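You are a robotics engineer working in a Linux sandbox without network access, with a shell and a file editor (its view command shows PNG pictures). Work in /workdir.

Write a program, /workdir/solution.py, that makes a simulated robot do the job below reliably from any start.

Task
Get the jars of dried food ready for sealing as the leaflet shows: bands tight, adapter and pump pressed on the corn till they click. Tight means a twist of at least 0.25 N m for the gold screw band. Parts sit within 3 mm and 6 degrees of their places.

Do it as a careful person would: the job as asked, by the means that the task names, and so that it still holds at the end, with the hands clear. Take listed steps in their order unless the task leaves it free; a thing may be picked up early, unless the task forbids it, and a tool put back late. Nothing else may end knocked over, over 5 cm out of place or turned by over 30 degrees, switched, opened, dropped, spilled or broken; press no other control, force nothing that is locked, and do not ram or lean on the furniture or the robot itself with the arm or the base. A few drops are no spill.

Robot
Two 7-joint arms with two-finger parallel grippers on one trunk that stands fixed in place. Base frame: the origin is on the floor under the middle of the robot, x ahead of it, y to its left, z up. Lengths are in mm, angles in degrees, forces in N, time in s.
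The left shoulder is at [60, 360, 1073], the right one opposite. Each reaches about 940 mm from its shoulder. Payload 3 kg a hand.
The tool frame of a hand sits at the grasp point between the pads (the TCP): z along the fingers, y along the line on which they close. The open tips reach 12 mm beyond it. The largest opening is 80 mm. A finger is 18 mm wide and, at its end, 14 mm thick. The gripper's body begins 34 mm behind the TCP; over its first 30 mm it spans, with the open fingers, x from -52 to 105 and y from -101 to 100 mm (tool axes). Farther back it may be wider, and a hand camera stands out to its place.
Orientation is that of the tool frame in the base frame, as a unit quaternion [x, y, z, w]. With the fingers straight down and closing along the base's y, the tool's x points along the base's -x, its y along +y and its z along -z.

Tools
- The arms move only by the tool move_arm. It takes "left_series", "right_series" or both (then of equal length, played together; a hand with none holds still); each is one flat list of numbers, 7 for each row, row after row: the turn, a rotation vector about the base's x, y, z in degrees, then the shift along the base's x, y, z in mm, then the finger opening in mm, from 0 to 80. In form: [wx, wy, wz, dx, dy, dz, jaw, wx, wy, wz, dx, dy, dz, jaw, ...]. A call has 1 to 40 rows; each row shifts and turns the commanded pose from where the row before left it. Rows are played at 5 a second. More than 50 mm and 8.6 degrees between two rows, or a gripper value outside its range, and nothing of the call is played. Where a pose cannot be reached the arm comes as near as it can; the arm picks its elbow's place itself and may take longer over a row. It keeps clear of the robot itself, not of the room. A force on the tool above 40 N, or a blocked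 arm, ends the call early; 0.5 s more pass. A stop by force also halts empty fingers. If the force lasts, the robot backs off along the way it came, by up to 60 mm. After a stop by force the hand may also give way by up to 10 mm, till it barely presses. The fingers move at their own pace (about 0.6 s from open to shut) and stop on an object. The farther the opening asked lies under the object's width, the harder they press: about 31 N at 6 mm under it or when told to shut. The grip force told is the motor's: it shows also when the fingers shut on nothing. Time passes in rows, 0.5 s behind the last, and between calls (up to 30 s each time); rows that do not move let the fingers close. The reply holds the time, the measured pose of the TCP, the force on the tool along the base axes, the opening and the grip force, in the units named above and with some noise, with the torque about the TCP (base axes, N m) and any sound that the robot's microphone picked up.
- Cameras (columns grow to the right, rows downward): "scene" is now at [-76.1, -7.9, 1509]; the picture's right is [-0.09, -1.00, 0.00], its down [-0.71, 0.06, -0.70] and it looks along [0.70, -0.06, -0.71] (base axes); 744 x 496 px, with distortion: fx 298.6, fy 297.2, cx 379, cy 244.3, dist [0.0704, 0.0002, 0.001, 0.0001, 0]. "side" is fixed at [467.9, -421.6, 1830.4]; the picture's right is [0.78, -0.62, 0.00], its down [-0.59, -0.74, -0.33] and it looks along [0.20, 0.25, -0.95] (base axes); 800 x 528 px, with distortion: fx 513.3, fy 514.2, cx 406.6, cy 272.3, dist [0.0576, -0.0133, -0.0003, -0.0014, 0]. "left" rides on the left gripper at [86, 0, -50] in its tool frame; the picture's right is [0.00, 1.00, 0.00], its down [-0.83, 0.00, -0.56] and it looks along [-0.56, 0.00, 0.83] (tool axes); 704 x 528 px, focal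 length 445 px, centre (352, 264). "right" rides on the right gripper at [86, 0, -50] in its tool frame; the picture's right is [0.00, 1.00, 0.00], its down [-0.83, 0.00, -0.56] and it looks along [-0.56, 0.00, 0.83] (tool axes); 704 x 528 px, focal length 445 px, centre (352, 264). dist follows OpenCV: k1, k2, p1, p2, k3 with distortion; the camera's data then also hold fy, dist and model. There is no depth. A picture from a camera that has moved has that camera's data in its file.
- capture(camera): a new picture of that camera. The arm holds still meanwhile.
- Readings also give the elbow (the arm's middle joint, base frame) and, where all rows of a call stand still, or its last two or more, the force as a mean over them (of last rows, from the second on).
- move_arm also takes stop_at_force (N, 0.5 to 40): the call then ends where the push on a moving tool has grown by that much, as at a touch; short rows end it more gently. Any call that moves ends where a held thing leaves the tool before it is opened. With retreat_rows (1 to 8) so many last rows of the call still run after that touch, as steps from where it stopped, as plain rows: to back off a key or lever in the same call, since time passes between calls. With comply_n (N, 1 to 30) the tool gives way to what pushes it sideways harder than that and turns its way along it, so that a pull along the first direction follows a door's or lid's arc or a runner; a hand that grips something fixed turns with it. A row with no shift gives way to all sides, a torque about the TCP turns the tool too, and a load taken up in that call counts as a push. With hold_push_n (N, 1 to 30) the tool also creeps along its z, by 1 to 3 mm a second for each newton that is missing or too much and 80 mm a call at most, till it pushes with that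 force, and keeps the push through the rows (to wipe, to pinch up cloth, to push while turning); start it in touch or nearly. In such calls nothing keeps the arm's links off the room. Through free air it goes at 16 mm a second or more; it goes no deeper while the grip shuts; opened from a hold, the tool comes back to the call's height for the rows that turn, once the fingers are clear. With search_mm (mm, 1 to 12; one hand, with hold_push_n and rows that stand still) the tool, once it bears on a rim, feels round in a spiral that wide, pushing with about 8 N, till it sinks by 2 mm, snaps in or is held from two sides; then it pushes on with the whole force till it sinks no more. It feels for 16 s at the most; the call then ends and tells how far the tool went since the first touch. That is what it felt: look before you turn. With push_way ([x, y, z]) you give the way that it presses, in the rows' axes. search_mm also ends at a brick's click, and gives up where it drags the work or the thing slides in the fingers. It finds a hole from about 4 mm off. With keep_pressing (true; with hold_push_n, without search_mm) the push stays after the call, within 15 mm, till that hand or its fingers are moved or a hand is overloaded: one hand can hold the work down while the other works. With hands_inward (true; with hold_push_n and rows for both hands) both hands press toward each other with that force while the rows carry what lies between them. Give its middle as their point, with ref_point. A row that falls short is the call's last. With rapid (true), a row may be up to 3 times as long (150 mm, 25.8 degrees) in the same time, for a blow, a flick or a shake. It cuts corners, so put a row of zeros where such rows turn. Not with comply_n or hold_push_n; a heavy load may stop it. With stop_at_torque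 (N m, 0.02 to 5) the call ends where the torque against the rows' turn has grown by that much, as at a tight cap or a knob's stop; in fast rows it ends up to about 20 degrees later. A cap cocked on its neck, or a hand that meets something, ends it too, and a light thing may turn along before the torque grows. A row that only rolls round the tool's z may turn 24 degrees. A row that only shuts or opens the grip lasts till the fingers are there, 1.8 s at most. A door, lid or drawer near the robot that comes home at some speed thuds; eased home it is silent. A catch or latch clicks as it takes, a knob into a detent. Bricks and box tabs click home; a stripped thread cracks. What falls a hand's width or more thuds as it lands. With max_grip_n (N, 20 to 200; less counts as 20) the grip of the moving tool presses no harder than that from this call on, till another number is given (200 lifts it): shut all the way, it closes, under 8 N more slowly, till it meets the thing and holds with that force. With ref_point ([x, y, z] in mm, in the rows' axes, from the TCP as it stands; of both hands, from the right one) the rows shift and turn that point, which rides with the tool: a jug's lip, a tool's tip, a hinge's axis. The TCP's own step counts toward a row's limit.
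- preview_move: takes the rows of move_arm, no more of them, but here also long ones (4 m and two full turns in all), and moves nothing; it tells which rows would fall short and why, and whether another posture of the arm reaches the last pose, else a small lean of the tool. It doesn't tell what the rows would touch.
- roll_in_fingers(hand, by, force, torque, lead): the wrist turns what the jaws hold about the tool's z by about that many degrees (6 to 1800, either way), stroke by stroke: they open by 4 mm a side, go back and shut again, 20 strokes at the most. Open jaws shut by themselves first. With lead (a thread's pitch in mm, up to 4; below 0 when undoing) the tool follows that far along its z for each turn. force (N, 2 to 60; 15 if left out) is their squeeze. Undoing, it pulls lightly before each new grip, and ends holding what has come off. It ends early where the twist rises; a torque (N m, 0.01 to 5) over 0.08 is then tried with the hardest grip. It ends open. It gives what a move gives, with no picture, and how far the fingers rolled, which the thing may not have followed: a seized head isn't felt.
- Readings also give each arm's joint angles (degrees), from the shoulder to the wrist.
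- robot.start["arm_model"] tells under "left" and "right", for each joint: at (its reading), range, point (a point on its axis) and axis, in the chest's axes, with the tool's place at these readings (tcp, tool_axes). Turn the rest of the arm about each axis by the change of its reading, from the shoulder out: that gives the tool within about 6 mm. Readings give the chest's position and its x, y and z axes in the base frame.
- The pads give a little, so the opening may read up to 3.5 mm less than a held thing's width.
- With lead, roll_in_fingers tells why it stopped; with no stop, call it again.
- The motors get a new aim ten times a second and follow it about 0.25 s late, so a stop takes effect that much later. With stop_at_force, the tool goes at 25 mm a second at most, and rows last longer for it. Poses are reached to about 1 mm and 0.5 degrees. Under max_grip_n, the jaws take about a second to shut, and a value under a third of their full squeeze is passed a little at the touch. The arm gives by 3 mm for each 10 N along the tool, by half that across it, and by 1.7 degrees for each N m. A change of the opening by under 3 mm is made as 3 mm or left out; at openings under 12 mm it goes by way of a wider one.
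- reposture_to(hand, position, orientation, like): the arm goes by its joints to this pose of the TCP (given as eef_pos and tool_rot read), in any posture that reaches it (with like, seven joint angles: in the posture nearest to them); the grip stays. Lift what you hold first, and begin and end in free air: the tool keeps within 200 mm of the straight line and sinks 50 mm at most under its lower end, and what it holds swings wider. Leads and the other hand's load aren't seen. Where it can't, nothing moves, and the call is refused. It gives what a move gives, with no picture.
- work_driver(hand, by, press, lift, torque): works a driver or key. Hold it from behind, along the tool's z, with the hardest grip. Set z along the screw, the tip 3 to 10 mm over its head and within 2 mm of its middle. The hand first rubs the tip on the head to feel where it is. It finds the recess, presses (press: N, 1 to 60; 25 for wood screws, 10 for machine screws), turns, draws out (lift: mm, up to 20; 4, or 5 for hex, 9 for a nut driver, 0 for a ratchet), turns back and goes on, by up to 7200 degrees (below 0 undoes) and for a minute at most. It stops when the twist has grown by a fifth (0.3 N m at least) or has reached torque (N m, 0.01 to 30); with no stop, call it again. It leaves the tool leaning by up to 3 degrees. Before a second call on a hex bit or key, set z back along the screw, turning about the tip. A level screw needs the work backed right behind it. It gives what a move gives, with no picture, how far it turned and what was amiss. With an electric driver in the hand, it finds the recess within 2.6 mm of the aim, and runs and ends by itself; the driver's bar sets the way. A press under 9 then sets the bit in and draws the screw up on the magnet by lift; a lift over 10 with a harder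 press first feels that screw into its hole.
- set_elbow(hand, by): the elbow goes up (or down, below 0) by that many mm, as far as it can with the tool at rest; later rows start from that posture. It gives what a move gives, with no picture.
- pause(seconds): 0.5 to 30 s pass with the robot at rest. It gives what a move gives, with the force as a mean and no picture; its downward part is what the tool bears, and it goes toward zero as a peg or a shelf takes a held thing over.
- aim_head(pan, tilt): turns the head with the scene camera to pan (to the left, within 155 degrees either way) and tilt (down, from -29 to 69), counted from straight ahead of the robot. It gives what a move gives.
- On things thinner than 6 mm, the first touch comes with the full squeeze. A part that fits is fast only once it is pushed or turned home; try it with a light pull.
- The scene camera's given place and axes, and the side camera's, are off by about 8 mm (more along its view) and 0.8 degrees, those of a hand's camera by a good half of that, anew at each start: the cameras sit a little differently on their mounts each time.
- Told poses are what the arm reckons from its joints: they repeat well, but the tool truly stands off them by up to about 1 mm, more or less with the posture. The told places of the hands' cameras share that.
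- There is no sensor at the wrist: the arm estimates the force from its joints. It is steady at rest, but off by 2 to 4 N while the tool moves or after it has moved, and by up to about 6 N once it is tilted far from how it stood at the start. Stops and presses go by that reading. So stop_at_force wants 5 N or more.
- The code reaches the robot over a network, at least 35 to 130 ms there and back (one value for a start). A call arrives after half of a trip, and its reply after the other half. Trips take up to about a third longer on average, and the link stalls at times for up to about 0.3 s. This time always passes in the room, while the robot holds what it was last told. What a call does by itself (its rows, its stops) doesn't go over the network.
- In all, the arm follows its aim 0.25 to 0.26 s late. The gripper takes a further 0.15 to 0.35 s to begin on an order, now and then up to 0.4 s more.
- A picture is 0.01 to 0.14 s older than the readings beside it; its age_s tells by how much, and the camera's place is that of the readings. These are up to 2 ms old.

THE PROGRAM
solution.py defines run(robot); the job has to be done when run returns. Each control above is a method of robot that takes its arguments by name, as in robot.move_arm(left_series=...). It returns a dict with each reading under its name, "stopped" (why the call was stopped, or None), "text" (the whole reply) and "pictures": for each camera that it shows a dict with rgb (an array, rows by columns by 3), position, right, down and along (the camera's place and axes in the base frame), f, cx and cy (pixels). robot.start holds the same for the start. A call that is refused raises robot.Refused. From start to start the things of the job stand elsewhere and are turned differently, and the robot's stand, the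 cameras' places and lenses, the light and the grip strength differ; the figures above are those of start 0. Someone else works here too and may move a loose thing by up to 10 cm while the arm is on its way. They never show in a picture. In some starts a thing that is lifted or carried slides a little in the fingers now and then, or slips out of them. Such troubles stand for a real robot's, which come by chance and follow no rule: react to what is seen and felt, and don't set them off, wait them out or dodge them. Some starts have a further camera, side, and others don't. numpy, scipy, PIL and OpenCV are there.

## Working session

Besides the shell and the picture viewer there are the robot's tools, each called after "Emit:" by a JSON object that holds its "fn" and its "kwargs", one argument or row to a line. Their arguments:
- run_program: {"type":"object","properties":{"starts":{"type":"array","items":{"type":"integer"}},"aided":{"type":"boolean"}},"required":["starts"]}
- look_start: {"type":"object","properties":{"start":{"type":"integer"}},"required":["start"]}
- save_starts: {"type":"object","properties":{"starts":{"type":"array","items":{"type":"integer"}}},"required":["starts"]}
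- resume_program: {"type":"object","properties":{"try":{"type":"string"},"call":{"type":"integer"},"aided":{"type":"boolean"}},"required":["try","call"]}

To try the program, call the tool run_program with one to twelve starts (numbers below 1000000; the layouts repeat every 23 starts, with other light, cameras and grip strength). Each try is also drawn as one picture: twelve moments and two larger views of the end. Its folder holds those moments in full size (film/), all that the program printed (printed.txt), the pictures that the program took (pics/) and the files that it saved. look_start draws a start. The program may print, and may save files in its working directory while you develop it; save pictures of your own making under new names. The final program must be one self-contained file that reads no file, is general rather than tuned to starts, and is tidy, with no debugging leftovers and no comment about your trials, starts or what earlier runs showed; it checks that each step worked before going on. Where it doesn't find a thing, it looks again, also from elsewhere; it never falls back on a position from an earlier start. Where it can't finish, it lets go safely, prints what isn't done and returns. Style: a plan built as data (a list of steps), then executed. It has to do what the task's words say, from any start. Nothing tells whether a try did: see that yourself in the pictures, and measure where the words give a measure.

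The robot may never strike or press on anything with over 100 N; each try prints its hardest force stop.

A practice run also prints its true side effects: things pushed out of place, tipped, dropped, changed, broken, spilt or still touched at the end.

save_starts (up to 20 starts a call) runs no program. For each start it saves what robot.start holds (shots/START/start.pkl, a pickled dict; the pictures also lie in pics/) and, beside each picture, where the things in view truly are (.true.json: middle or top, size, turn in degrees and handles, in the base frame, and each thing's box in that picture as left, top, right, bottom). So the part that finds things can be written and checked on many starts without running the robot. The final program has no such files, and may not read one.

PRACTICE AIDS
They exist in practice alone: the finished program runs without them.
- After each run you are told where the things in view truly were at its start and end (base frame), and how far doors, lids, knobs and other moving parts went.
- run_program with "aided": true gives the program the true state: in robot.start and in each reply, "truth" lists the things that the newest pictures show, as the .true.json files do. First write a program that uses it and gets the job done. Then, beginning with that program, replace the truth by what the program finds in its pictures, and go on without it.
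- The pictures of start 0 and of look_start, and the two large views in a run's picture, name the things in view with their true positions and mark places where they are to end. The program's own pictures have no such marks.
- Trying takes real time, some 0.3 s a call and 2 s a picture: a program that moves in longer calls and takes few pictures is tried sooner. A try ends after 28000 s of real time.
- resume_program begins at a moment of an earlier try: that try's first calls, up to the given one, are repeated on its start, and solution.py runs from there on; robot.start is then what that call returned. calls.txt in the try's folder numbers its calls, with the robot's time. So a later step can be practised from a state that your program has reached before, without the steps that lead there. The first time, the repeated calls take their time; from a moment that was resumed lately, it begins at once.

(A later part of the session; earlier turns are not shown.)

```bash
cd /workdir; cat dev/p2.py
```

```text
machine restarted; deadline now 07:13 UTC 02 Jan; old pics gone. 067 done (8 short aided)
067: fingertip press NOT better (rms 1.9 vs held 1.4; one 40N stop). hypothesis rejected; analysing direction
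068 = x12 slow stepping held adapter w/ trace.txt
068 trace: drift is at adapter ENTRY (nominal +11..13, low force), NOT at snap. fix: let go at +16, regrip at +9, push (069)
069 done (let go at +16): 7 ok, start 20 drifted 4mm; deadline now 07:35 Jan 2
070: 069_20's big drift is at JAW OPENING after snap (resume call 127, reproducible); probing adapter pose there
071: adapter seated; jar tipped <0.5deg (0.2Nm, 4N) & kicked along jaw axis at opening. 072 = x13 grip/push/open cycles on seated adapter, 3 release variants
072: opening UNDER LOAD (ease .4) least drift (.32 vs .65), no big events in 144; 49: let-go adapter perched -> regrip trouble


# ---------------------------------------------------------------------------------------------
# Moving
# ---------------------------------------------------------------------------------------------

OPEN = 80.0                                 # the jaws' widest opening
FULL_SQUEEZE = 200                          # as a limit of the grip, this lifts it
REACH = 712.0                               # from the shoulder to the middle of the wrist
UPPER_ARM, FOREARM = 326.6, 392.8
WRIST_SPAN = 148.0                          # how far the tool may roll from its middle position
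SAG = 50.0                                  # how far the hand may sink when it goes by the joints
CAMERA = np.array([86.0, 0.0, -50.0])       # the hand camera in the tool's frame
CAMERA_AXIS = np.array([-0.5624, 0.0, 0.8268])
HAND_BODY = np.array([[(-24, -102, -60), (24, 102, -34)], [(-33, -102, -100), (33, 102, -60)],
                      [(-53, -20, -86), (114, 20, -44)], [(-48, -48, -290), (48, 48, -100)]])


class Trouble(Exception):
    """Something did not go as it should."""


def attitude(yaw, pitch=0.0):
    """Fingers down, the camera toward the robot at yaw 0. A negative pitch lifts the camera."""
    return turn([0, 0, yaw]) @ turn([0, 180 - pitch, 0])


def watching(target, distance, rotation):
    """The pose of this orientation in which the camera looks at a target."""
    return Pose(target - rotation @ (CAMERA + distance * CAMERA_AXIS), rotation)


def swing(start, end):
    """The shortest turn that takes one direction to another."""
    axis = np.cross(start, end)
    angle = np.degrees(np.arctan2(np.linalg.norm(axis), start @ end))
    return angle * (unit(axis) if np.linalg.norm(axis) > 1e-6 else spokes(start, 1)[0])


def lean_of(pose):
    return float(np.linalg.norm(swing(-UP, pose.rotation[:, 2])))


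def finger_boxes(opening):
    """The fingers as boxes (low corner, high corner) in the tool's frame."""
    half = opening / 2
    finger = np.array([[(-9, half, -10), (9, half + 14.5, 12)],
                       [(-11, half + 3, -34), (11, half + 27, -10)]])
    return np.concatenate([finger, np.sort(finger * [1, -1, 1], axis=1)])


def fingertips(pose, opening):
    return pose.to_base(np.array([(0, side * (opening / 2 + 7), 12) for side in (1, -1)]))


def hand_boxes(opening):
    return np.concatenate([finger_boxes(opening), HAND_BODY])


def corners(boxes):
    return boxes[:, list(product((0, 1), repeat=3)), [0, 1, 2]]


def clearance(pose, opening, points):
    """How near the hand comes to any of these points."""
    boxes = hand_boxes(opening)
    local = pose.to_tool(points)[:, None]
    outside = np.maximum(np.maximum(boxes[:, 0] - local, local - boxes[:, 1]), 0)
    return float(np.sqrt((outside ** 2).sum(-1).min(initial=1e4)))


class Arm:
    """One arm with its gripper and camera. aim is the commanded pose, pose the measured one."""

    def __init__(self, robot, name):
        self.robot, self.name = robot, name
        self.side = 1 if name == "left" else -1
        self.shoulder = np.array([60.0, 360.0 * self.side, 1073.0])
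        self.mount = np.zeros(6)
        self.cast = colour_cast([robot.start["pictures"][name]])
        self.load = None
        self.heard = ""
        self.read(robot.start)
        self.aim, self.jaw = self.pose, OPEN

    def read(self, reply):
        rotation = Rotation.from_quat(reply[f"{self.name}_tool_rot"]).as_matrix()
        self.pose = Pose(np.array(reply[f"{self.name}_eef_pos"], float), rotation)
        self.joints = list(reply[f"{self.name}_joint angles"])
        self.width = reply[f"{self.name}_gripper_width"]
        self.force = np.array(reply[f"{self.name}_contact_force"], float)
        self.torque = np.array(reply[f"{self.name}_wrist_torque"], float)
        self.stopped = reply["stopped"]
        self.heard += " ".join(line for line in reply["text"].splitlines() if "heard" in line)

    # -- what it can reach

    def middle_yaw(self, position):
        return bearing(position - self.shoulder) - 45 * self.side

    def posture(self, pose):
        """With the elbow up: the wrist's distance from the shoulder, its bend and its roll."""
        fingers = pose.rotation[:, 2]
        forearm = last_joint = pose.position - 207 * fingers - self.shoulder
        for _ in range(3):
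            offset = unit(forearm - (forearm @ fingers) * fingers)
            wrist = last_joint - 88 * offset
            length, ahead = np.linalg.norm(wrist), unit(at_height(wrist, 0))
            cosine = (length ** 2 + FOREARM ** 2 - UPPER_ARM ** 2) / (2 * length * FOREARM)
            dip = 0.21 + np.arccos(min(cosine, 1)) - np.arcsin(wrist[2] / length)
            forearm = np.cos(dip) * ahead - np.sin(dip) * UP
        downward = np.degrees(-fingers @ (np.sin(dip) * ahead + np.cos(dip) * UP))
        sideways = 40 * (fingers[0] * ahead[1] - fingers[1] * ahead[0]) ** 2
        return length, downward + sideways, wrap(bearing(-offset @ pose.rotation) + 45 * self.side)

    def slack(self, pose):
        """How far this pose is from the arm's limits; below 0 beyond them."""
        length, bend, roll = self.posture(pose)
        return min(REACH - length, 3 * (bend - 8), 2 * (WRIST_SPAN - abs(roll)))

    def wrist(self, pose):
        """The tool's lean as a rotation vector, and its roll from the wrist's middle position."""
        lean = swing(-UP, pose.rotation[:, 2])
        yaw = bearing(-turn(-lean) @ pose.rotation[:, 0])
        roll = self.posture(pose)[2]
        return lean, roll + wrap(yaw - self.middle_yaw(pose.position) - roll)

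    def posed(self, position, lean, roll):
        return Pose(position, turn(lean) @ attitude(self.middle_yaw(position) + roll))

    def upright(self, position, roll=0.0):
        return self.posed(position, np.zeros(3), roll)

    def across(self, position, line):
        """The upright pose in which the jaws shut along a line."""
        return self.upright(position, (bearing(line) - self.middle_yaw(position)) % 180 - 90)

    def pointing(self, target, distance, roll):
        """A pose that points the fingers at a target, as upright as the arm's length allows."""
        sideways = unit(np.cross(target - self.shoulder, UP))
        poses = [self.posed(target + distance * turn(lean * sideways) @ UP, lean * sideways, roll)
                 for lean in range(0, 50, 5)]
        return next((pose for pose in poses if self.slack(pose) > 30), poses[-1])

    def viewpoint(self, target, distance):
        """A pose from which the camera looks down on a target."""
        def cost(pose):
            slant = np.linalg.norm(swing(-UP, pose.rotation @ CAMERA_AXIS))
            outward = pose.rotation[:, 2] @ unit(at_height(target - self.shoulder, 0))
            return (slant + 0.4 * lean_of(pose) + 5 * max(0, 30 - self.slack(pose))
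                    + 0.05 * abs(self.wrist(pose)[1]) + 50 * max(0, -outward))

        return min((watching(target, distance, attitude(yaw, pitch))
                    for yaw in range(0, 360, 15) for pitch in (0, -12, -24)), key=cost)

    # -- motion

    def path(self, start, end, stride=35.0, twist=8.0):
        """Poses on the straight way between two poses, turning the way the wrist can."""
        first, last = (np.hstack([pose.position, *self.wrist(pose)]) for pose in (start, end))
        change = last - first
        swung = self.middle_yaw(end.position) - self.middle_yaw(start.position)
        count = max(np.linalg.norm(change[:3]) / stride,
                    (np.linalg.norm(change[3:6]) + abs(change[6] + swung) + abs(swung) / 3) / twist)
        steps = np.linspace(first, last, int(count) + 2)[1:]
        return [self.posed(step[:3], step[3:6], step[6]) for step in steps]

    def route(self, waypoints, stride):
        legs = zip((self.aim, *waypoints), waypoints)
        return [pose for start, end in legs for pose in self.path(start, end, stride)]

    def play(self, poses, **options):
        """Moves through these poses, one to a row. Tells whether the motion was stopped."""
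        for first in range(0, len(poses), 40):
            rows = []
            for pose in poses[first:first + 40]:
                rows += [*turn_between(self.aim.rotation, pose.rotation),
                         *(pose.position - self.aim.position), self.jaw]
                self.aim = pose
            series = {f"{self.name}_series": [float(value) for value in rows]}
            self.read(self.robot.move_arm(**series, **options))
            self.follow_up()
            if self.stopped:
                return True
        return False

    def follow_up(self):
        """Draws the aim toward the measured pose, which scatters a little about the true aim."""
        shift = self.pose.position - self.aim.position
        twist = turn_between(self.aim.rotation, self.pose.rotation)
        lost = self.stopped or np.linalg.norm(shift) > 1.6 or np.linalg.norm(twist) > 1.2
        share = 1.0 if lost else 0.3
        self.aim = self.aim.turned(share * twist, self.aim.position).shifted(share * shift)

    def move(self, *waypoints, stride=35.0):
        """Moves through free air."""
        stopped = self.play(self.route(waypoints, stride))
        self.check_load()
        if stopped:
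            raise Trouble(f"the {self.name} arm was stopped: {self.stopped}")
        if np.linalg.norm(self.pose.position - waypoints[-1].position) > 12:
            raise Trouble(f"the {self.name} arm fell short")

    def feel(self, force, *waypoints):
        """Moves slowly and stops at a touch. Tells whether it touched."""
        touched = self.play(self.route(waypoints, 4.5), stop_at_force=force)
        self.check_load()
        return touched

    def probe(self, goal, short, spacing):
        """Feels its way down to a pose, or at most so far short of it. Where something is in the
        way, it tries at spots round about. Unlike rubbing, this does not shake the work."""
        for number in range(24):
            spot = goal.shifted(0.6 * spacing * np.sqrt(number) * heading(137.5 * number))
            if number:
                lifted = self.aim.shifted(2 * UP)
                self.move(lifted, spot.raised_to(lifted.position[2]))
            self.feel(6, spot)
            if self.pose.position[2] < goal.position[2] + short:
                return
        raise Trouble(f"the {self.load.kind} does not go down to its seat")

    def push(self, force, poses=None, brace=0 * UP, **options):
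        """Presses down, at rest or on the way through these poses, and then eases off.

        Under such a load the arm gives upward and outward, so the rows draw it inward. brace is
        a further shift, made once the push has built up. Returns the last twist on the tool.
        """
        outward = 0.11 * force * unit(at_height(self.aim.position - self.shoulder, 0))
        poses = [pose.shifted(brace * np.clip(row / 6 - 0.5, 0, 1) - outward * min(1, row / 3))
                 for row, pose in enumerate(poses or [self.aim] * 8, 1)]
        if self.play(poses, hold_push_n=force, push_way=[0, 0, -1], **options):
            return options["stop_at_torque"] if "torque" in self.stopped else self.torque[2]
        twist = self.torque[2]
        eased = self.aim.shifted(0.5 * force * UP + 0.85 * (outward - brace))
        self.play(self.path(self.aim, eased, 3))
        return twist

    def give_way(self):
        """Yields to a sideways force, so that nothing springs back as the jaws open."""
        for _ in range(3):
            sideways = at_height(self.force, 0)
            if np.linalg.norm(sideways) > 3:
                self.play([self.aim.shifted(0.3 * sideways)])

    def hang(self, goal):
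        """How far the hand and its load reach below the TCP on the way to a pose."""
        points = corners(hand_boxes(OPEN)).reshape(-1, 3)
        if self.load:
            points = np.concatenate([points, self.load.skin()])
        return max(-(points @ pose.rotation[2]).min()
                   for pose in [self.aim] + self.path(self.aim, goal))

    def travel(self, goal, ceiling):
        """Goes to a pose with the hand and its load above the ceiling on the way."""
        height = ceiling + self.hang(goal)
        self.move(self.aim.raised_to(height), goal.raised_to(height), goal)

    def needs_unrolling(self):
        """With the upper arm rolled, the elbow swings far out as the hand is drawn straight back.
        An open jar is carried straight all the same, for it has to stay level."""
        return abs(self.joints[2]) > 30 and not (self.load and self.load.kind in FOODS)

    def unroll(self, goal, ceiling):
        """Goes to an upright pose by the joints, to end with the elbow straight up."""
        height = ceiling + self.hang(goal) + SAG
        self.play(self.path(self.aim, self.aim.raised_to(height)))
        over, inward = goal.raised_to(height), -self.side * bearing(goal.position - self.shoulder)
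        with suppress(self.robot.Refused):
            self.read(self.robot.reposture_to(
                hand=self.name, position=over.position.tolist(),
                orientation=Rotation.from_matrix(over.rotation).as_quat().tolist(),
                like=[inward, 0, 0, 120, 0, 60, -45]))
            self.aim = over
            self.follow_up()
        self.travel(goal, ceiling)

    def set_jaws(self, opening, **options):
        self.jaw = opening
        for _ in range(3):
            before = self.width
            self.play([self.aim] * 2, **options)
            if abs(self.width - opening) < 2 or abs(self.width - before) < 0.6:
                break

    def grip(self, pose, width, squeeze=FULL_SQUEEZE):
        """Feels its way to a pose and shuts the jaws on something of this width."""
        self.feel(8, pose.backed(-0.8 * pose.to_tool(self.aim.position)[2]), pose)
        if np.linalg.norm(self.pose.position - pose.position) > 3:
            raise Trouble("the fingers met something on their way in")
        opening = self.jaw
        self.set_jaws(0, max_grip_n=squeeze)
        shut = self.width
        if abs(shut - width) > 3:
            self.set_jaws(opening)
            raise Trouble(f"the jaws shut to {shut:.0f} mm instead of {width:.0f} mm")

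    def release(self, opening):
        """Lets go and draws the hand back."""
        self.load = None
        self.set_jaws(opening)
        self.move(self.aim.backed(HOVER), stride=20)

    def find_load(self, view):
        """Sees how the load sits between the jaws, and leaves it out of the picture's account.
        Glass shows too many edges to be searched for widely."""
        def fitted(guess):
            return fit(view, guess, (3, 1, 3, 0.3, 4, 0), pose.rotation)

        pose = self.pose
        best = kept = fitted(pose.carrying(self.load))
        slips = () if kept.kind in FOODS else product((0, -4, 4, -8, 8), (0, -2.5, 2.5))
        for tilt, depth in slips:
            slid = pose.turned(tilt * pose.rotation[:, 1], pose.position)
            guess = slid.shifted(depth * view.axes[2]).carrying(self.load)
            thing = fitted(slide_to_edges(view, guess, 8.5, view.axes[:2] * [[0.2], [0.6]]))
            if thing.edges > max(best.edges, kept.edges + 0.12):
                best = thing
        if best.edges > 0.5:
            self.load = pose.holding(best)
        view.hide(pose.carrying(self.load).skin())

    def check_load(self):
        if self.load and self.width < HOLDS[self.load.kind].width - 6:
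            kind, self.load = self.load.kind, None
            raise Trouble(f"the {kind} slipped out of the fingers")

    def look(self):
        """A picture from the hand's camera, with the fingers left out of account."""
        picture = self.robot.capture(camera=self.name)["pictures"][self.name]
        view = View(picture, self.mount, self.cast)
        view.hide(*self.pose.to_base(corners(finger_boxes(self.width) + np.array([[-1], [1]]))))
        return view
```

```bash
cd /workdir; cat dev/p4.py
```

```text
# ---------------------------------------------------------------------------------------------
# The job
# ---------------------------------------------------------------------------------------------

TWIST = 0.35            # N m: what counts as tight, with room for the error of the reading
MOST_TWIST = 0.75       # N m: where a turn ends, to spare the thread
BAND_BEYOND = 0.6       # how far past the lid's middle, as the camera sees it, a band is aimed
PRESS_FITS = ("adapter", "pump")


class Job:
    """The robot at the table: one method for each kind of step."""

    def __init__(self, robot):
        self.left, self.right = self.arms = Arm(robot, "left"), Arm(robot, "right")
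        self.scene = Scene()
        self.tray_homes = {}
        self.vantage = 0    # grows as a step keeps failing: close looks then come from elsewhere

    # -- getting about

    def park(self, arm):
        middle = self.scene.holder.middle[1] if self.scene.holder else -70
        home = arm.upright(np.array([530, middle + 440 * arm.side, TABLE + 300]))
        if np.linalg.norm(arm.pose.position - home.position) < 30:
            return
        if not arm.needs_unrolling():
            arm.travel(home, self.scene.ceiling())
        if arm.needs_unrolling():
            arm.unroll(home, self.scene.ceiling())

    def go(self, arm, goal):
        """Takes an arm to a pose, with the other one out of its way."""
        self.park(self.left if arm is self.right else self.right)
        if abs(arm.joints[2]) > 45 and not arm.load:
            self.park(arm)
        arm.travel(goal, self.scene.ceiling())

    def look_at(self, arm, target, distance):
        self.go(arm, arm.viewpoint(target, distance))
        return arm.look()

    # -- getting to know the table

    def find_holder(self):
        for x, y in ((720, -60), (650, -220), (650, 120), (850, -60)):
            holder, match = find_holder(self.look_at(self.right, np.array([x, y, TABLE]), 400))
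            if match > 0.45:
                self.scene.set_holder(holder)
                return
        raise Trouble("the holder is not to be seen")

    def calibrate(self, name):
        """Finds out how a hand's camera sits, by rolling the hand over a ring."""
        arm = getattr(self, name)
        rings = [ring_of(self.scene.holder, food).at(18.5) for food in FOODS]
        ring = min(rings, key=lambda top: apart(top, arm.shoulder))
        stations = [(ring, 110, roll) for roll in (-120, 0, 120)]
        stations += [(np.mean(rings, axis=0), 200, roll) for roll in (120, 0, -120)]
        views = []
        for station in stations:
            self.go(arm, arm.pointing(*station))
            views.append(arm.look())
        arm.cast = colour_cast([view.picture for view in views])
        mount, holder, count, error = calibrate(views, self.scene.holder)
        if count < 8 or error > 0.8:
            raise Trouble("the rings do not fit together")
        arm.mount = mount
        self.scene.set_holder(holder)

    def survey(self, arm, thorough):
        """Looks over an arm's half of the table for its tray and the loose parts."""
        scene = self.scene
        middle = scene.holder.middle[1]

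        def spot(x, y):
            return np.array([x, middle + arm.side * y, TABLE])

        ahead = bearing(spot(730, 290) - arm.shoulder)
        poses = [watching(spot(730, 290), 400, attitude(ahead + yaw * arm.side, -10))
                 for yaw in (95, 0, -95)]
        spots = [(610, 290)] + thorough * [(600, 100), (820, 100), (820, 360), (600, 400)]
        views = []
        for pose in poses + [arm.viewpoint(spot(x, y), 380) for x, y in spots]:
            self.go(arm, pose)
            views.append(arm.look())
        for view in views:
            view.hide(*(thing.skin() for thing in scene.placed()))

        def half(step, z):
            across = middle + 320 * arm.side + np.arange(-340, 340, step)
            return grid(np.arange(400, 1060, step), across, z)

        def on_this_side(thing):
            return (thing.middle[1] - middle) * arm.side > 0

        tray, match = find_tray(views, half(2, TABLE + TRAY_RIM))
        if match > 0.45:
            scene.trays = [other for other in scene.trays if not on_this_side(other)] + [tray]
        if not any(map(on_this_side, scene.trays)):
            raise Trouble(f"the {arm.name} tray is not to be seen")
        scene.loose = [thing for thing in scene.loose if not on_this_side(thing)]
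        floors = scene.floor(half(5, 0).reshape(-1, 3))
        for thing in filter(on_this_side, find_parts(views, (*HOLDS, "stand"), floors)):
            scene.note(thing)

    def locate_holder(self, arm):
        """Measures the holder's pose anew."""
        scene = self.scene
        middle = scene.holder.middle
        for x, y in ((0, 0), (-70, 60), (40, -60)):
            view = self.look_at(arm, middle + [x, y * arm.side, 0], 380)
            guess = find_holder(view)[0]
            seats = {food: sight(view, scene.seat(food).over(ring_of(guess, food).foot))
                     for food in FOODS}
            seats = {food: seat for food, seat in seats.items() if seat}
            if len(seats) > 2:
                scene.set_holder(holder_under(seats))
                return
        raise Trouble("the holder is not to be seen")

    def census(self):
        held = [arm.load for arm in self.arms if arm.load]
        return Counter(thing.kind for thing in self.scene.loose + self.scene.placed() + held)

    def take_stock(self):
        """Looks for the loose parts with the hands that are free; harder if some are missing."""
        for thorough in (False, True):
            for arm in self.arms:
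                if not arm.load:
                    self.survey(arm, thorough)
            missing = PARTS - self.census()
            if not missing:
                return
        print("Not to be seen: " + ", ".join(missing.elements()))

    def recover(self):
        """After a trouble: lets go of what is not to be carried, and finds everything anew."""
        for arm in self.arms:
            if not arm.load and arm.jaw == 0:
                arm.set_jaws(min(arm.width + 15, OPEN))
        if len(self.scene.trays) == 2:
            self.locate_holder(self.left if self.right.load else self.right)
            self.take_stock()

    def draw_holder_near(self):
        """Pinches the walls of the two nearest rings together and slides the holder, if need be."""
        arm, scene = self.right, self.scene
        shift = plan_pull(scene, *self.arms)
        if np.linalg.norm(shift) < 12:
            return

        def pinch(first, second):
            return arm.across((first.at(16) + second.at(16)) / 2, second.foot - first.foot)

        rings = sorted((ring_of(scene.holder, food) for food in FOODS), key=lambda r: r.foot[0])[:2]
        arm.jaw = 64
        self.go(arm, pinch(*rings).backed(1.5 * HOVER))
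        view = arm.look()
        rings = [sight(view, ring) for ring in rings]
        if not all(rings):
            raise Trouble("the holder is no longer where it was")
        arm.grip(pinch(*rings), 41.5)
        arm.move(arm.aim.shifted(shift), stride=10)
        arm.release(64)
        self.locate_holder(arm)

    # -- fetching

    def take(self, grasp):
        if not grasp.arm:
            raise Trouble("there is no way to take the part")
        arm, hold = grasp.arm, HOLDS[grasp.thing.kind]
        arm.jaw = hold.opening
        self.go(arm, grasp.pose.backed(HOVER + 20 * self.vantage))
        thing, load = sight(arm.look(), grasp.thing), grasp.pose.holding(grasp.thing)
        try:
            if not thing:
                raise Trouble(f"the {load.kind} is not to be seen where it was")
            arm.grip(pose_for(load, thing, grasp.pose.rotation), hold.width, hold.squeeze)
        except Trouble:
            self.scene.snags.append(fingertips(grasp.pose, hold.opening))
            raise
        arm.load = load
        self.scene.loose = [other for other in self.scene.loose if other is not grasp.thing]
        return arm

    def choose(self, kind, food):
        """A grasp of a part for a stack. If need be, things are first moved to make it possible."""
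        scene = self.scene
        for limit in 2 * [AWKWARD] + 5 * [np.inf]:
            things = [thing for thing in scene.loose if thing.kind == kind]
            if not things:
                raise Trouble(f"no {kind} is to be seen")
            grasp = plan_grasp(scene, self.arms, things, scene.place(kind, food))
            if grasp.cost < limit:
                return grasp
            if not self.relay(things[0], food) and not grasp.arm and not self.roll_near(things[0]):
                break
        raise Trouble(f"the {kind} is out of reach")

    def roll_near(self, pump):
        """Rolls a pump that lies too far off a little nearer. A tray that is in the way is drawn
        back first."""
        arm = min(self.arms, key=lambda arm: apart(arm.shoulder, pump.foot))
        if pump.kind != "pump" or pump.axis[2] > 0.3 or arm.slack(arm.upright(pump.middle)) > 0:
            return False
        way = unit(np.cross(pump.axis, UP))
        way *= np.sign(way @ (arm.shoulder - pump.foot))
        tray = self.scene.tray_near(arm.shoulder)
        in_the_way = tray.distance(pump.middle + 150 * way) < 0 < tray.distance(pump.middle)
        if in_the_way and arm not in self.tray_homes:
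            self.tray_homes[arm] = tray.middle
            self.slide_tray(arm, tray.middle - [80, 0, 0])
            return True
        plan = plan_rake(self.scene, arm, pump, way)
        if not plan:
            return False
        hook, arm.jaw = plan
        self.go(arm, hook.shifted(14 * UP))
        arm.feel(5, hook)
        drawn = arm.aim.shifted(RAKE * way)
        arm.feel(15, drawn, drawn.backed(15))
        arm.release(OPEN)
        self.survey(arm, False)
        return True

    def slide_tray(self, arm, goal):
        """Drags the tray on an arm's side to a place, under the fingertips."""
        for _ in range(3):
            middle = self.scene.tray_near(arm.shoulder).middle
            if apart(middle, goal) < 15:
                return
            touch = arm.upright(at_height(middle, TABLE + TRAY + 12))
            arm.jaw = 50
            self.go(arm, touch.backed(25))
            arm.feel(6, touch.backed(-2))
            arm.push(12, [arm.aim] * 3 + arm.path(arm.aim, arm.aim.shifted(goal - middle), 5))
            arm.release(OPEN)
            self.survey(arm, False)
        raise Trouble("the tray does not slide")

    def return_trays(self):
        for arm, home in self.tray_homes.items():
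            self.stand_back()
            self.slide_tray(arm, home)

    def relay(self, thing, food):
        """Moves a part that lies awkwardly to a free spot, or else a part that is in its way."""
        for part in sorted(self.scene.loose, key=lambda part: apart(part.middle, thing.middle)):
            if part.kind in HOLDS and apart(part.middle, thing.middle) < 150:
                grasp, spot = plan_relay(self.scene, self.arms, part, food)
                if grasp.arm:
                    self.take(grasp)
                    self.set_aside(grasp.arm, [spot])
                    return True
        return False

    def fetch(self, kind, food):
        """Gets a part into a hand that can set it on a stack. Returns that hand's plan."""
        if not any(arm.load for arm in self.arms):
            self.take(self.choose(kind, food))
        site = Site(self.scene, self.scene.place(kind, food))
        plan = cheapest(site.approach(arm, arm.load) for arm in self.arms
                        if arm.load and arm.load.kind == kind)
        if not plan.arm:
            self.stand_back()
            raise Trouble(f"the {kind} could not be seated as it was held")
        return plan

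    def set_aside(self, arm, spots):
        """Sets a load down at one of these spots; from a little higher if the fingers need that."""
        for rise in (0, 5, 10):
            plan = cheapest(Site(self.scene, spot.over(spot.foot, rise)).approach(arm, arm.load)
                            for spot in spots)
            if plan.arm:
                self.go(arm, plan.pose.shifted(15 * UP))
                arm.feel(6, plan.pose.shifted(-(2 + rise) * UP))
                self.scene.loose.append(plan.thing.over(plan.thing.foot, -rise))
                arm.release(HOLDS[plan.thing.kind].opening)
                return
        raise Trouble(f"there is no room to set the {arm.load.kind} down")

    def bring(self, kind, food):
        """Brings a part to just over its seat. Returns the arm and the tool's pose at the end."""
        hold = HOLDS[kind]
        plan = self.fetch(kind, food)
        arm = plan.arm
        aside = max((peeking(plan.pose, kind, by) for by in (60, -60)), key=arm.slack)
        for peek in (peeking(plan.pose, kind), aside):
            self.go(arm, peek)
            view = arm.look()
            arm.find_load(view)
            if sight(view, self.scene.seat(food)):
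                break
        self.find_seat(view, food)
        pose = pose_for(arm.load, self.scene.place(kind, food), plan.pose.rotation)
        arm.move(pose.shifted(hold.peek[1] * UP), pose.shifted((hold.entry + 6) * UP), stride=25)
        self.left.heard = self.right.heard = ""
        return arm, pose

    def clicked(self):
        """Whether there has been a click since the last part was brought."""
        return any("snap" in arm.heard for arm in self.arms)

    def leave(self, arm, food, opening):
        self.scene.stacks[food].append(self.scene.place(arm.load.kind, food))
        arm.release(opening)

    # -- looking at a stack

    def handier_arm(self, food):
        """The right arm, unless the left one is at the stack and can work on it upright."""
        top = self.scene.place("lid", food).at(HOVER + 25)
        at_ease = self.left.slack(self.left.upright(top)) > 10
        return self.left if at_ease and apart(self.left.pose.position, top) < 60 else self.right

    def look_down(self, arm, food):
        top = self.scene.seat(food).top
        if np.linalg.norm(arm.pose.to_tool(top) - HOVER * UP) > 35 or arm.jaw < 30:
            arm.jaw = OPEN
            self.go(arm, arm.pointing(top, HOVER + 10, 40 * self.vantage * (-1) ** self.vantage))
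        return arm.look()

    def find_seat(self, view, food):
        """Measures where a stack stands. Returns its top part as the picture shows it."""
        seat = sight(view, self.scene.seat(food))
        if not seat:
            raise Trouble(f"the {self.scene.seat(food).kind} is not where it should be")
        self.scene.set_stack(food, seat.middle)
        return seat

    def find_on(self, kind, food):
        """A part on a stack, as a close look from one side or another shows it; else None."""
        arm, place = self.right, self.scene.place(kind, food)

        def shown_in(view):
            if kind == "band":
                return sight_band(view, place)
            return sight(view, place, 13) or sight(view, place, 26)

        part = shown_in(self.look_down(arm, food))
        if part:
            return part
        roll = arm.wrist(arm.aim)[1]
        roll -= np.copysign(120, roll)
        self.go(arm, arm.pointing(self.scene.seat(food).top, HOVER + 10, roll))
        return shown_in(arm.look())

    def is_on(self, kind, food):
        """Whether an earlier attempt has left this part on the stack. Where there seem to be too
        many or too few of its kind, it may have fallen off or on, and a look decides."""
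        stack, surplus = self.scene.stacks[food], self.census()[kind] - PARTS[kind]
        if stack[-1].kind == kind:
            if surplus > 0 and not self.find_on(kind, food):
                stack.pop()
        elif surplus < 0 and kind not in PRESS_FITS and self.find_on(kind, food):
            stack.append(self.scene.place(kind, food))
        return stack[-1].kind == kind

    # -- the leaflet's steps

    def lower(self, kind, food):
        arm, pose = self.bring(kind, food)
        arm.probe(pose.shifted(-3 * UP), 3 + 0.75 * HOLDS[kind].entry, 1.5)
        self.leave(arm, food, OPEN)
        return arm, pose

    def stand_jar(self, food):
        arm = self.right if self.is_on(food, food) else self.lower(food, food)[0]
        self.find_seat(self.look_down(arm, food), food)

    def lay_absorber(self, food):
        """The fingers do not fit into a jar beside an absorber. So they let go of it at the rim,
        and then draw it to the middle under their tips."""
        if not self.is_on("absorber", food):
            arm, pose = self.bring("absorber", food)
            tips = pose.to_base(corners(finger_boxes(arm.width)))[..., 2].min()
            arm.feel(7, pose.shifted((self.scene.seat(food).at(99)[2] - tips) * UP))
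            self.leave(arm, food, arm.width + 4.5)
        arm = self.handier_arm(food)
        for tolerance in (0.9, 0.9, 1.1, 1.4, 1.8, 2.2):
            view = self.look_down(arm, food)
            jar = self.find_seat(view, food)
            absorber = sight(view, self.scene.place("absorber", food), 13)
            if not absorber:
                raise Trouble("the absorber is not to be seen in the jar")
            way = at_height(jar.foot - absorber.foot, 0)
            if np.linalg.norm(way) < tolerance:
                return
            touch = arm.upright(absorber.at(28) + 0.3 * way)
            arm.set_jaws(0)
            arm.move(touch.backed(20))
            arm.feel(5, touch.backed(-3))
            if arm.pose.position[2] < touch.position[2] + 5:
                goal = arm.aim.shifted(way + 0.5 * unit(way))
                arm.push(4, [arm.aim] * 2 + arm.path(arm.aim, goal, 1.5))
            arm.move(arm.aim.backed(40))
        raise Trouble("the absorber does not stay in the middle")

    def lay_lid(self, food):
        """A lid that clings to a pad is stripped off on the jar's rim. One that then lies off the
        middle is laid on anew."""
        for _ in range(4):
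            if self.is_on("lid", food):
                self.lift_lid(food)
            arm, pose = self.lower("lid", food)
            place = self.scene.seat(food)
            lid = sight(arm.look(), place)
            if not lid:
                arm.set_jaws(HOLDS["lid"].width + 7)
                arm.feel(20, pose.shifted(-12 * UP))
                arm.release(OPEN)
                lid = self.find_on("lid", food)
            if lid and apart(lid.foot, place.foot) < 1.8:
                return
        raise Trouble("the lid does not stay in the middle")

    def lift_lid(self, food):
        """Takes a lid off its jar with the very ends of the fingers, clear of the neck."""
        arm, lid = self.right, self.find_on("lid", food)
        if not lid:
            raise Trouble("the lid is not to be seen on the jar")
        line = np.cross(UP, lid.foot - self.scene.seat(food).foot)
        self.take(Grasp(0, arm, lid, arm.across(lid.middle + 9.5 * UP, line)))
        self.scene.stacks[food].pop()

    def set_band(self, food):
        """A band is let go as soon as it is over the lid, so that it drops on the thread without
        jolting the jar. One that tips in the fingers has caught on the lid with its high side:
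        it is eased that way and levelled."""
        arm, pose = self.bring("band", food)
        arm.probe(pose.shifted(10 * UP - BAND_BEYOND * pose.rotation[:, 0]), 2, 0.8)
        for _ in range(4):
            arm.find_load(arm.look())
            band = arm.pose.carrying(arm.load)
            if band.tilt < 3.5:
                self.leave(arm, food, OPEN)
                return
            eased = arm.aim.shifted(UP - 1.2 * unit(at_height(band.axis, 0)))
            level = eased.turned(swing(band.axis, UP), band.middle).shifted(-UP)
            if np.linalg.norm(turn_between(pose.rotation, level.rotation)) > 18:
                break
            arm.feel(8, eased, level)
        raise Trouble("the band catches on the lid")

    def run_band_down(self, food):
        """Gets a band on its thread, and turns it lightly till it is home. One that is cocked or
        rests on the lid is taken off again."""
        scene, turned = self.scene, False
        for _ in range(7):
            if not self.is_on("band", food):
                self.set_band(food)
            band, place = self.find_on("band", food), scene.place("band", food)
            if not band:
                raise Trouble("the band is not to be seen on the jar")
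            rise = band.middle[2] - place.middle[2]
            if band.tilt > min(COCKED) / 3 or rise > 2.5 * THREAD:
                self.take(plan_grasp(scene, [self.right], [band], place))
                scene.stacks[food].pop()
            elif rise > THREAD / 2 or not turned:
                self.twist(place.over(band.middle, rise), 270, 8)
                turned = True
            else:
                scene.set_stack(food, band.middle)
                return
        raise Trouble("the band does not take the thread")

    def screw_band(self, food):
        """For the last of the way the jar is pressed down and braced against its ring, or it
        would turn along too soon."""
        self.run_band_down(food)
        arm, band = self.right, self.scene.seat(food)
        if not any(self.twist(band, 30, 24, brace) > TWIST for brace in (6, 7, 8, 10, 12)):
            raise Trouble("the band does not get tight")
        top = arm.upright(band.at(29))
        arm.set_jaws(56)
        arm.move(top.backed(2 * THREAD))
        arm.feel(8, top.backed(-3))
        proud = arm.pose.position[2] - top.position[2]
        arm.move(top.backed(HOVER))
        if proud > THREAD / 2:
            self.twist(band, -100, 24, 7)
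            raise Trouble("the band jammed before it was home")

    def twist(self, band, angle, force, brace=0):
        """Presses a band down and turns it clockwise. Returns the twist that it took in the end.
        The jaws shut along the way of a brace, for across it the band would slide out of them."""
        arm, point = self.right, band.at(13)
        inward = unit(at_height(self.scene.holder.middle - band.foot, 0))
        halfway = arm.across(point, inward) if brace else arm.upright(point)
        start = halfway.turned(angle / 2 * UP, point)
        arm.jaw = OPEN
        arm.move(start.backed(HOVER))
        arm.grip(start, HOLDS["band"].width)
        idle = arm.torque[2]
        strokes = [start] * 7 + [start.turned(-share * angle * UP, start.position)
                                 for share in np.linspace(0, 1, 6 + abs(angle) // 10)]
        twist = arm.push(force, strokes, brace * inward, stop_at_torque=MOST_TWIST)
        arm.give_way()
        arm.set_jaws(OPEN)
        idle = (idle + arm.torque[2]) / 2
        arm.move(arm.aim.backed(HOVER), stride=20)
        return twist - idle

    def set_adapter(self, food):
        """Like a band, the adapter is let go as soon as it is over the lid, so that it finds its
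        seat without jolting the jar. Then it is gripped anew."""
        hold = HOLDS["adapter"]
        arm, pose = self.bring("adapter", food)
        arm.probe(pose.shifted(16 * UP), 2.5, 1.8)
        self.leave(arm, food, hold.opening)
        arm.grip(pose.shifted(8 * UP), hold.width)
        return arm

    def set_pump(self, food):
        arm, pose = self.bring("pump", food)
        arm.probe(pose.shifted(3 * UP), 3, 1.8)
        self.scene.stacks[food].append(self.scene.place("pump", food))
        return arm

    def press_on(self, kind, food):
        """A part that has not clicked is let go all the same, for it would lift the jar. The next
        attempt grips it afresh where it sits."""
        if not self.is_on(kind, food):
            self.push_home(self.set_pump(food) if kind == "pump" else self.set_adapter(food), food)
        elif not self.clicked():
            part = self.scene.seat(food)
            self.push_home(self.take(plan_grasp(self.scene, self.arms, [part], part)), food)
        else:
            self.find_seat(self.look_down(self.right, food), food)
        if not self.clicked():
            raise Trouble(f"the {kind} did not click")

    def push_home(self, arm, food):
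        """Presses the top part of a stack harder and harder till it clicks, and lets go of it."""
        for force in (20, 25, 30, 30):
            if not self.clicked():
                arm.push(force)
        arm.release(HOLDS[self.scene.seat(food).kind].opening)
        self.find_seat(arm.look(), food)

    def stand_back(self):
        """Sets down what a hand still holds, and takes both hands clear."""
        for arm in self.arms:
            if arm.load:
                self.set_aside(arm, free_spots(self.scene, arm.pose.carrying(arm.load)))
            self.park(arm)


@dataclass(frozen=True)
class Step:
    title: str
    action: object
    arguments: tuple = ()


ATTEMPTS = 8
PLAN = [
    Step("find the holder", Job.find_holder),
    Step("calibrate the right camera", Job.calibrate, ("right",)),
    Step("calibrate the left camera", Job.calibrate, ("left",)),
    Step("look over the trays", Job.take_stock),
    Step("bring the holder within reach", Job.draw_holder_near),
    *[Step(f"stand the {food} in the holder", Job.stand_jar, (food,)) for food in FOODS],
    *[Step(f"lay an absorber on the {food}", Job.lay_absorber, (food,)) for food in FOODS],
    *[Step(f"lay a lid on the {food}", Job.lay_lid, (food,)) for food in FOODS],
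    *[Step(f"screw a band on the {food}", Job.screw_band, (food,))
      for food in FOODS if food != "corn"],
    Step("press the adapter on the corn", Job.press_on, ("adapter", "corn")),
    Step("press the pump into the adapter", Job.press_on, ("pump", "corn")),
]
TIDY_UP = [
    Step("push the trays back", Job.return_trays),
    Step("take the hands clear", Job.stand_back),
]


def attempt(job, step, refused):
    """Carries out a step, several times if need be. Tells whether it worked."""
    for number in range(ATTEMPTS):
        job.vantage = number // 2
        try:
            if number:
                job.recover()
            step.action(job, *step.arguments)
            return True
        except (Trouble, refused) as trouble:
            print(f"{step.title}: {trouble}")
    return False


def run(robot):
    """Follows the plan up to the first step that cannot be done, and tidies up in any case."""
    job = Job(robot)
    undone = list(dropwhile(lambda step: attempt(job, step, robot.Refused), PLAN))
    undone += [step for step in TIDY_UP if not attempt(job, step, robot.Refused)]
    if undone:
        print("Not done: " + "; ".join(step.title for step in undone))
    else:
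        print("The jars are ready for sealing.")
```

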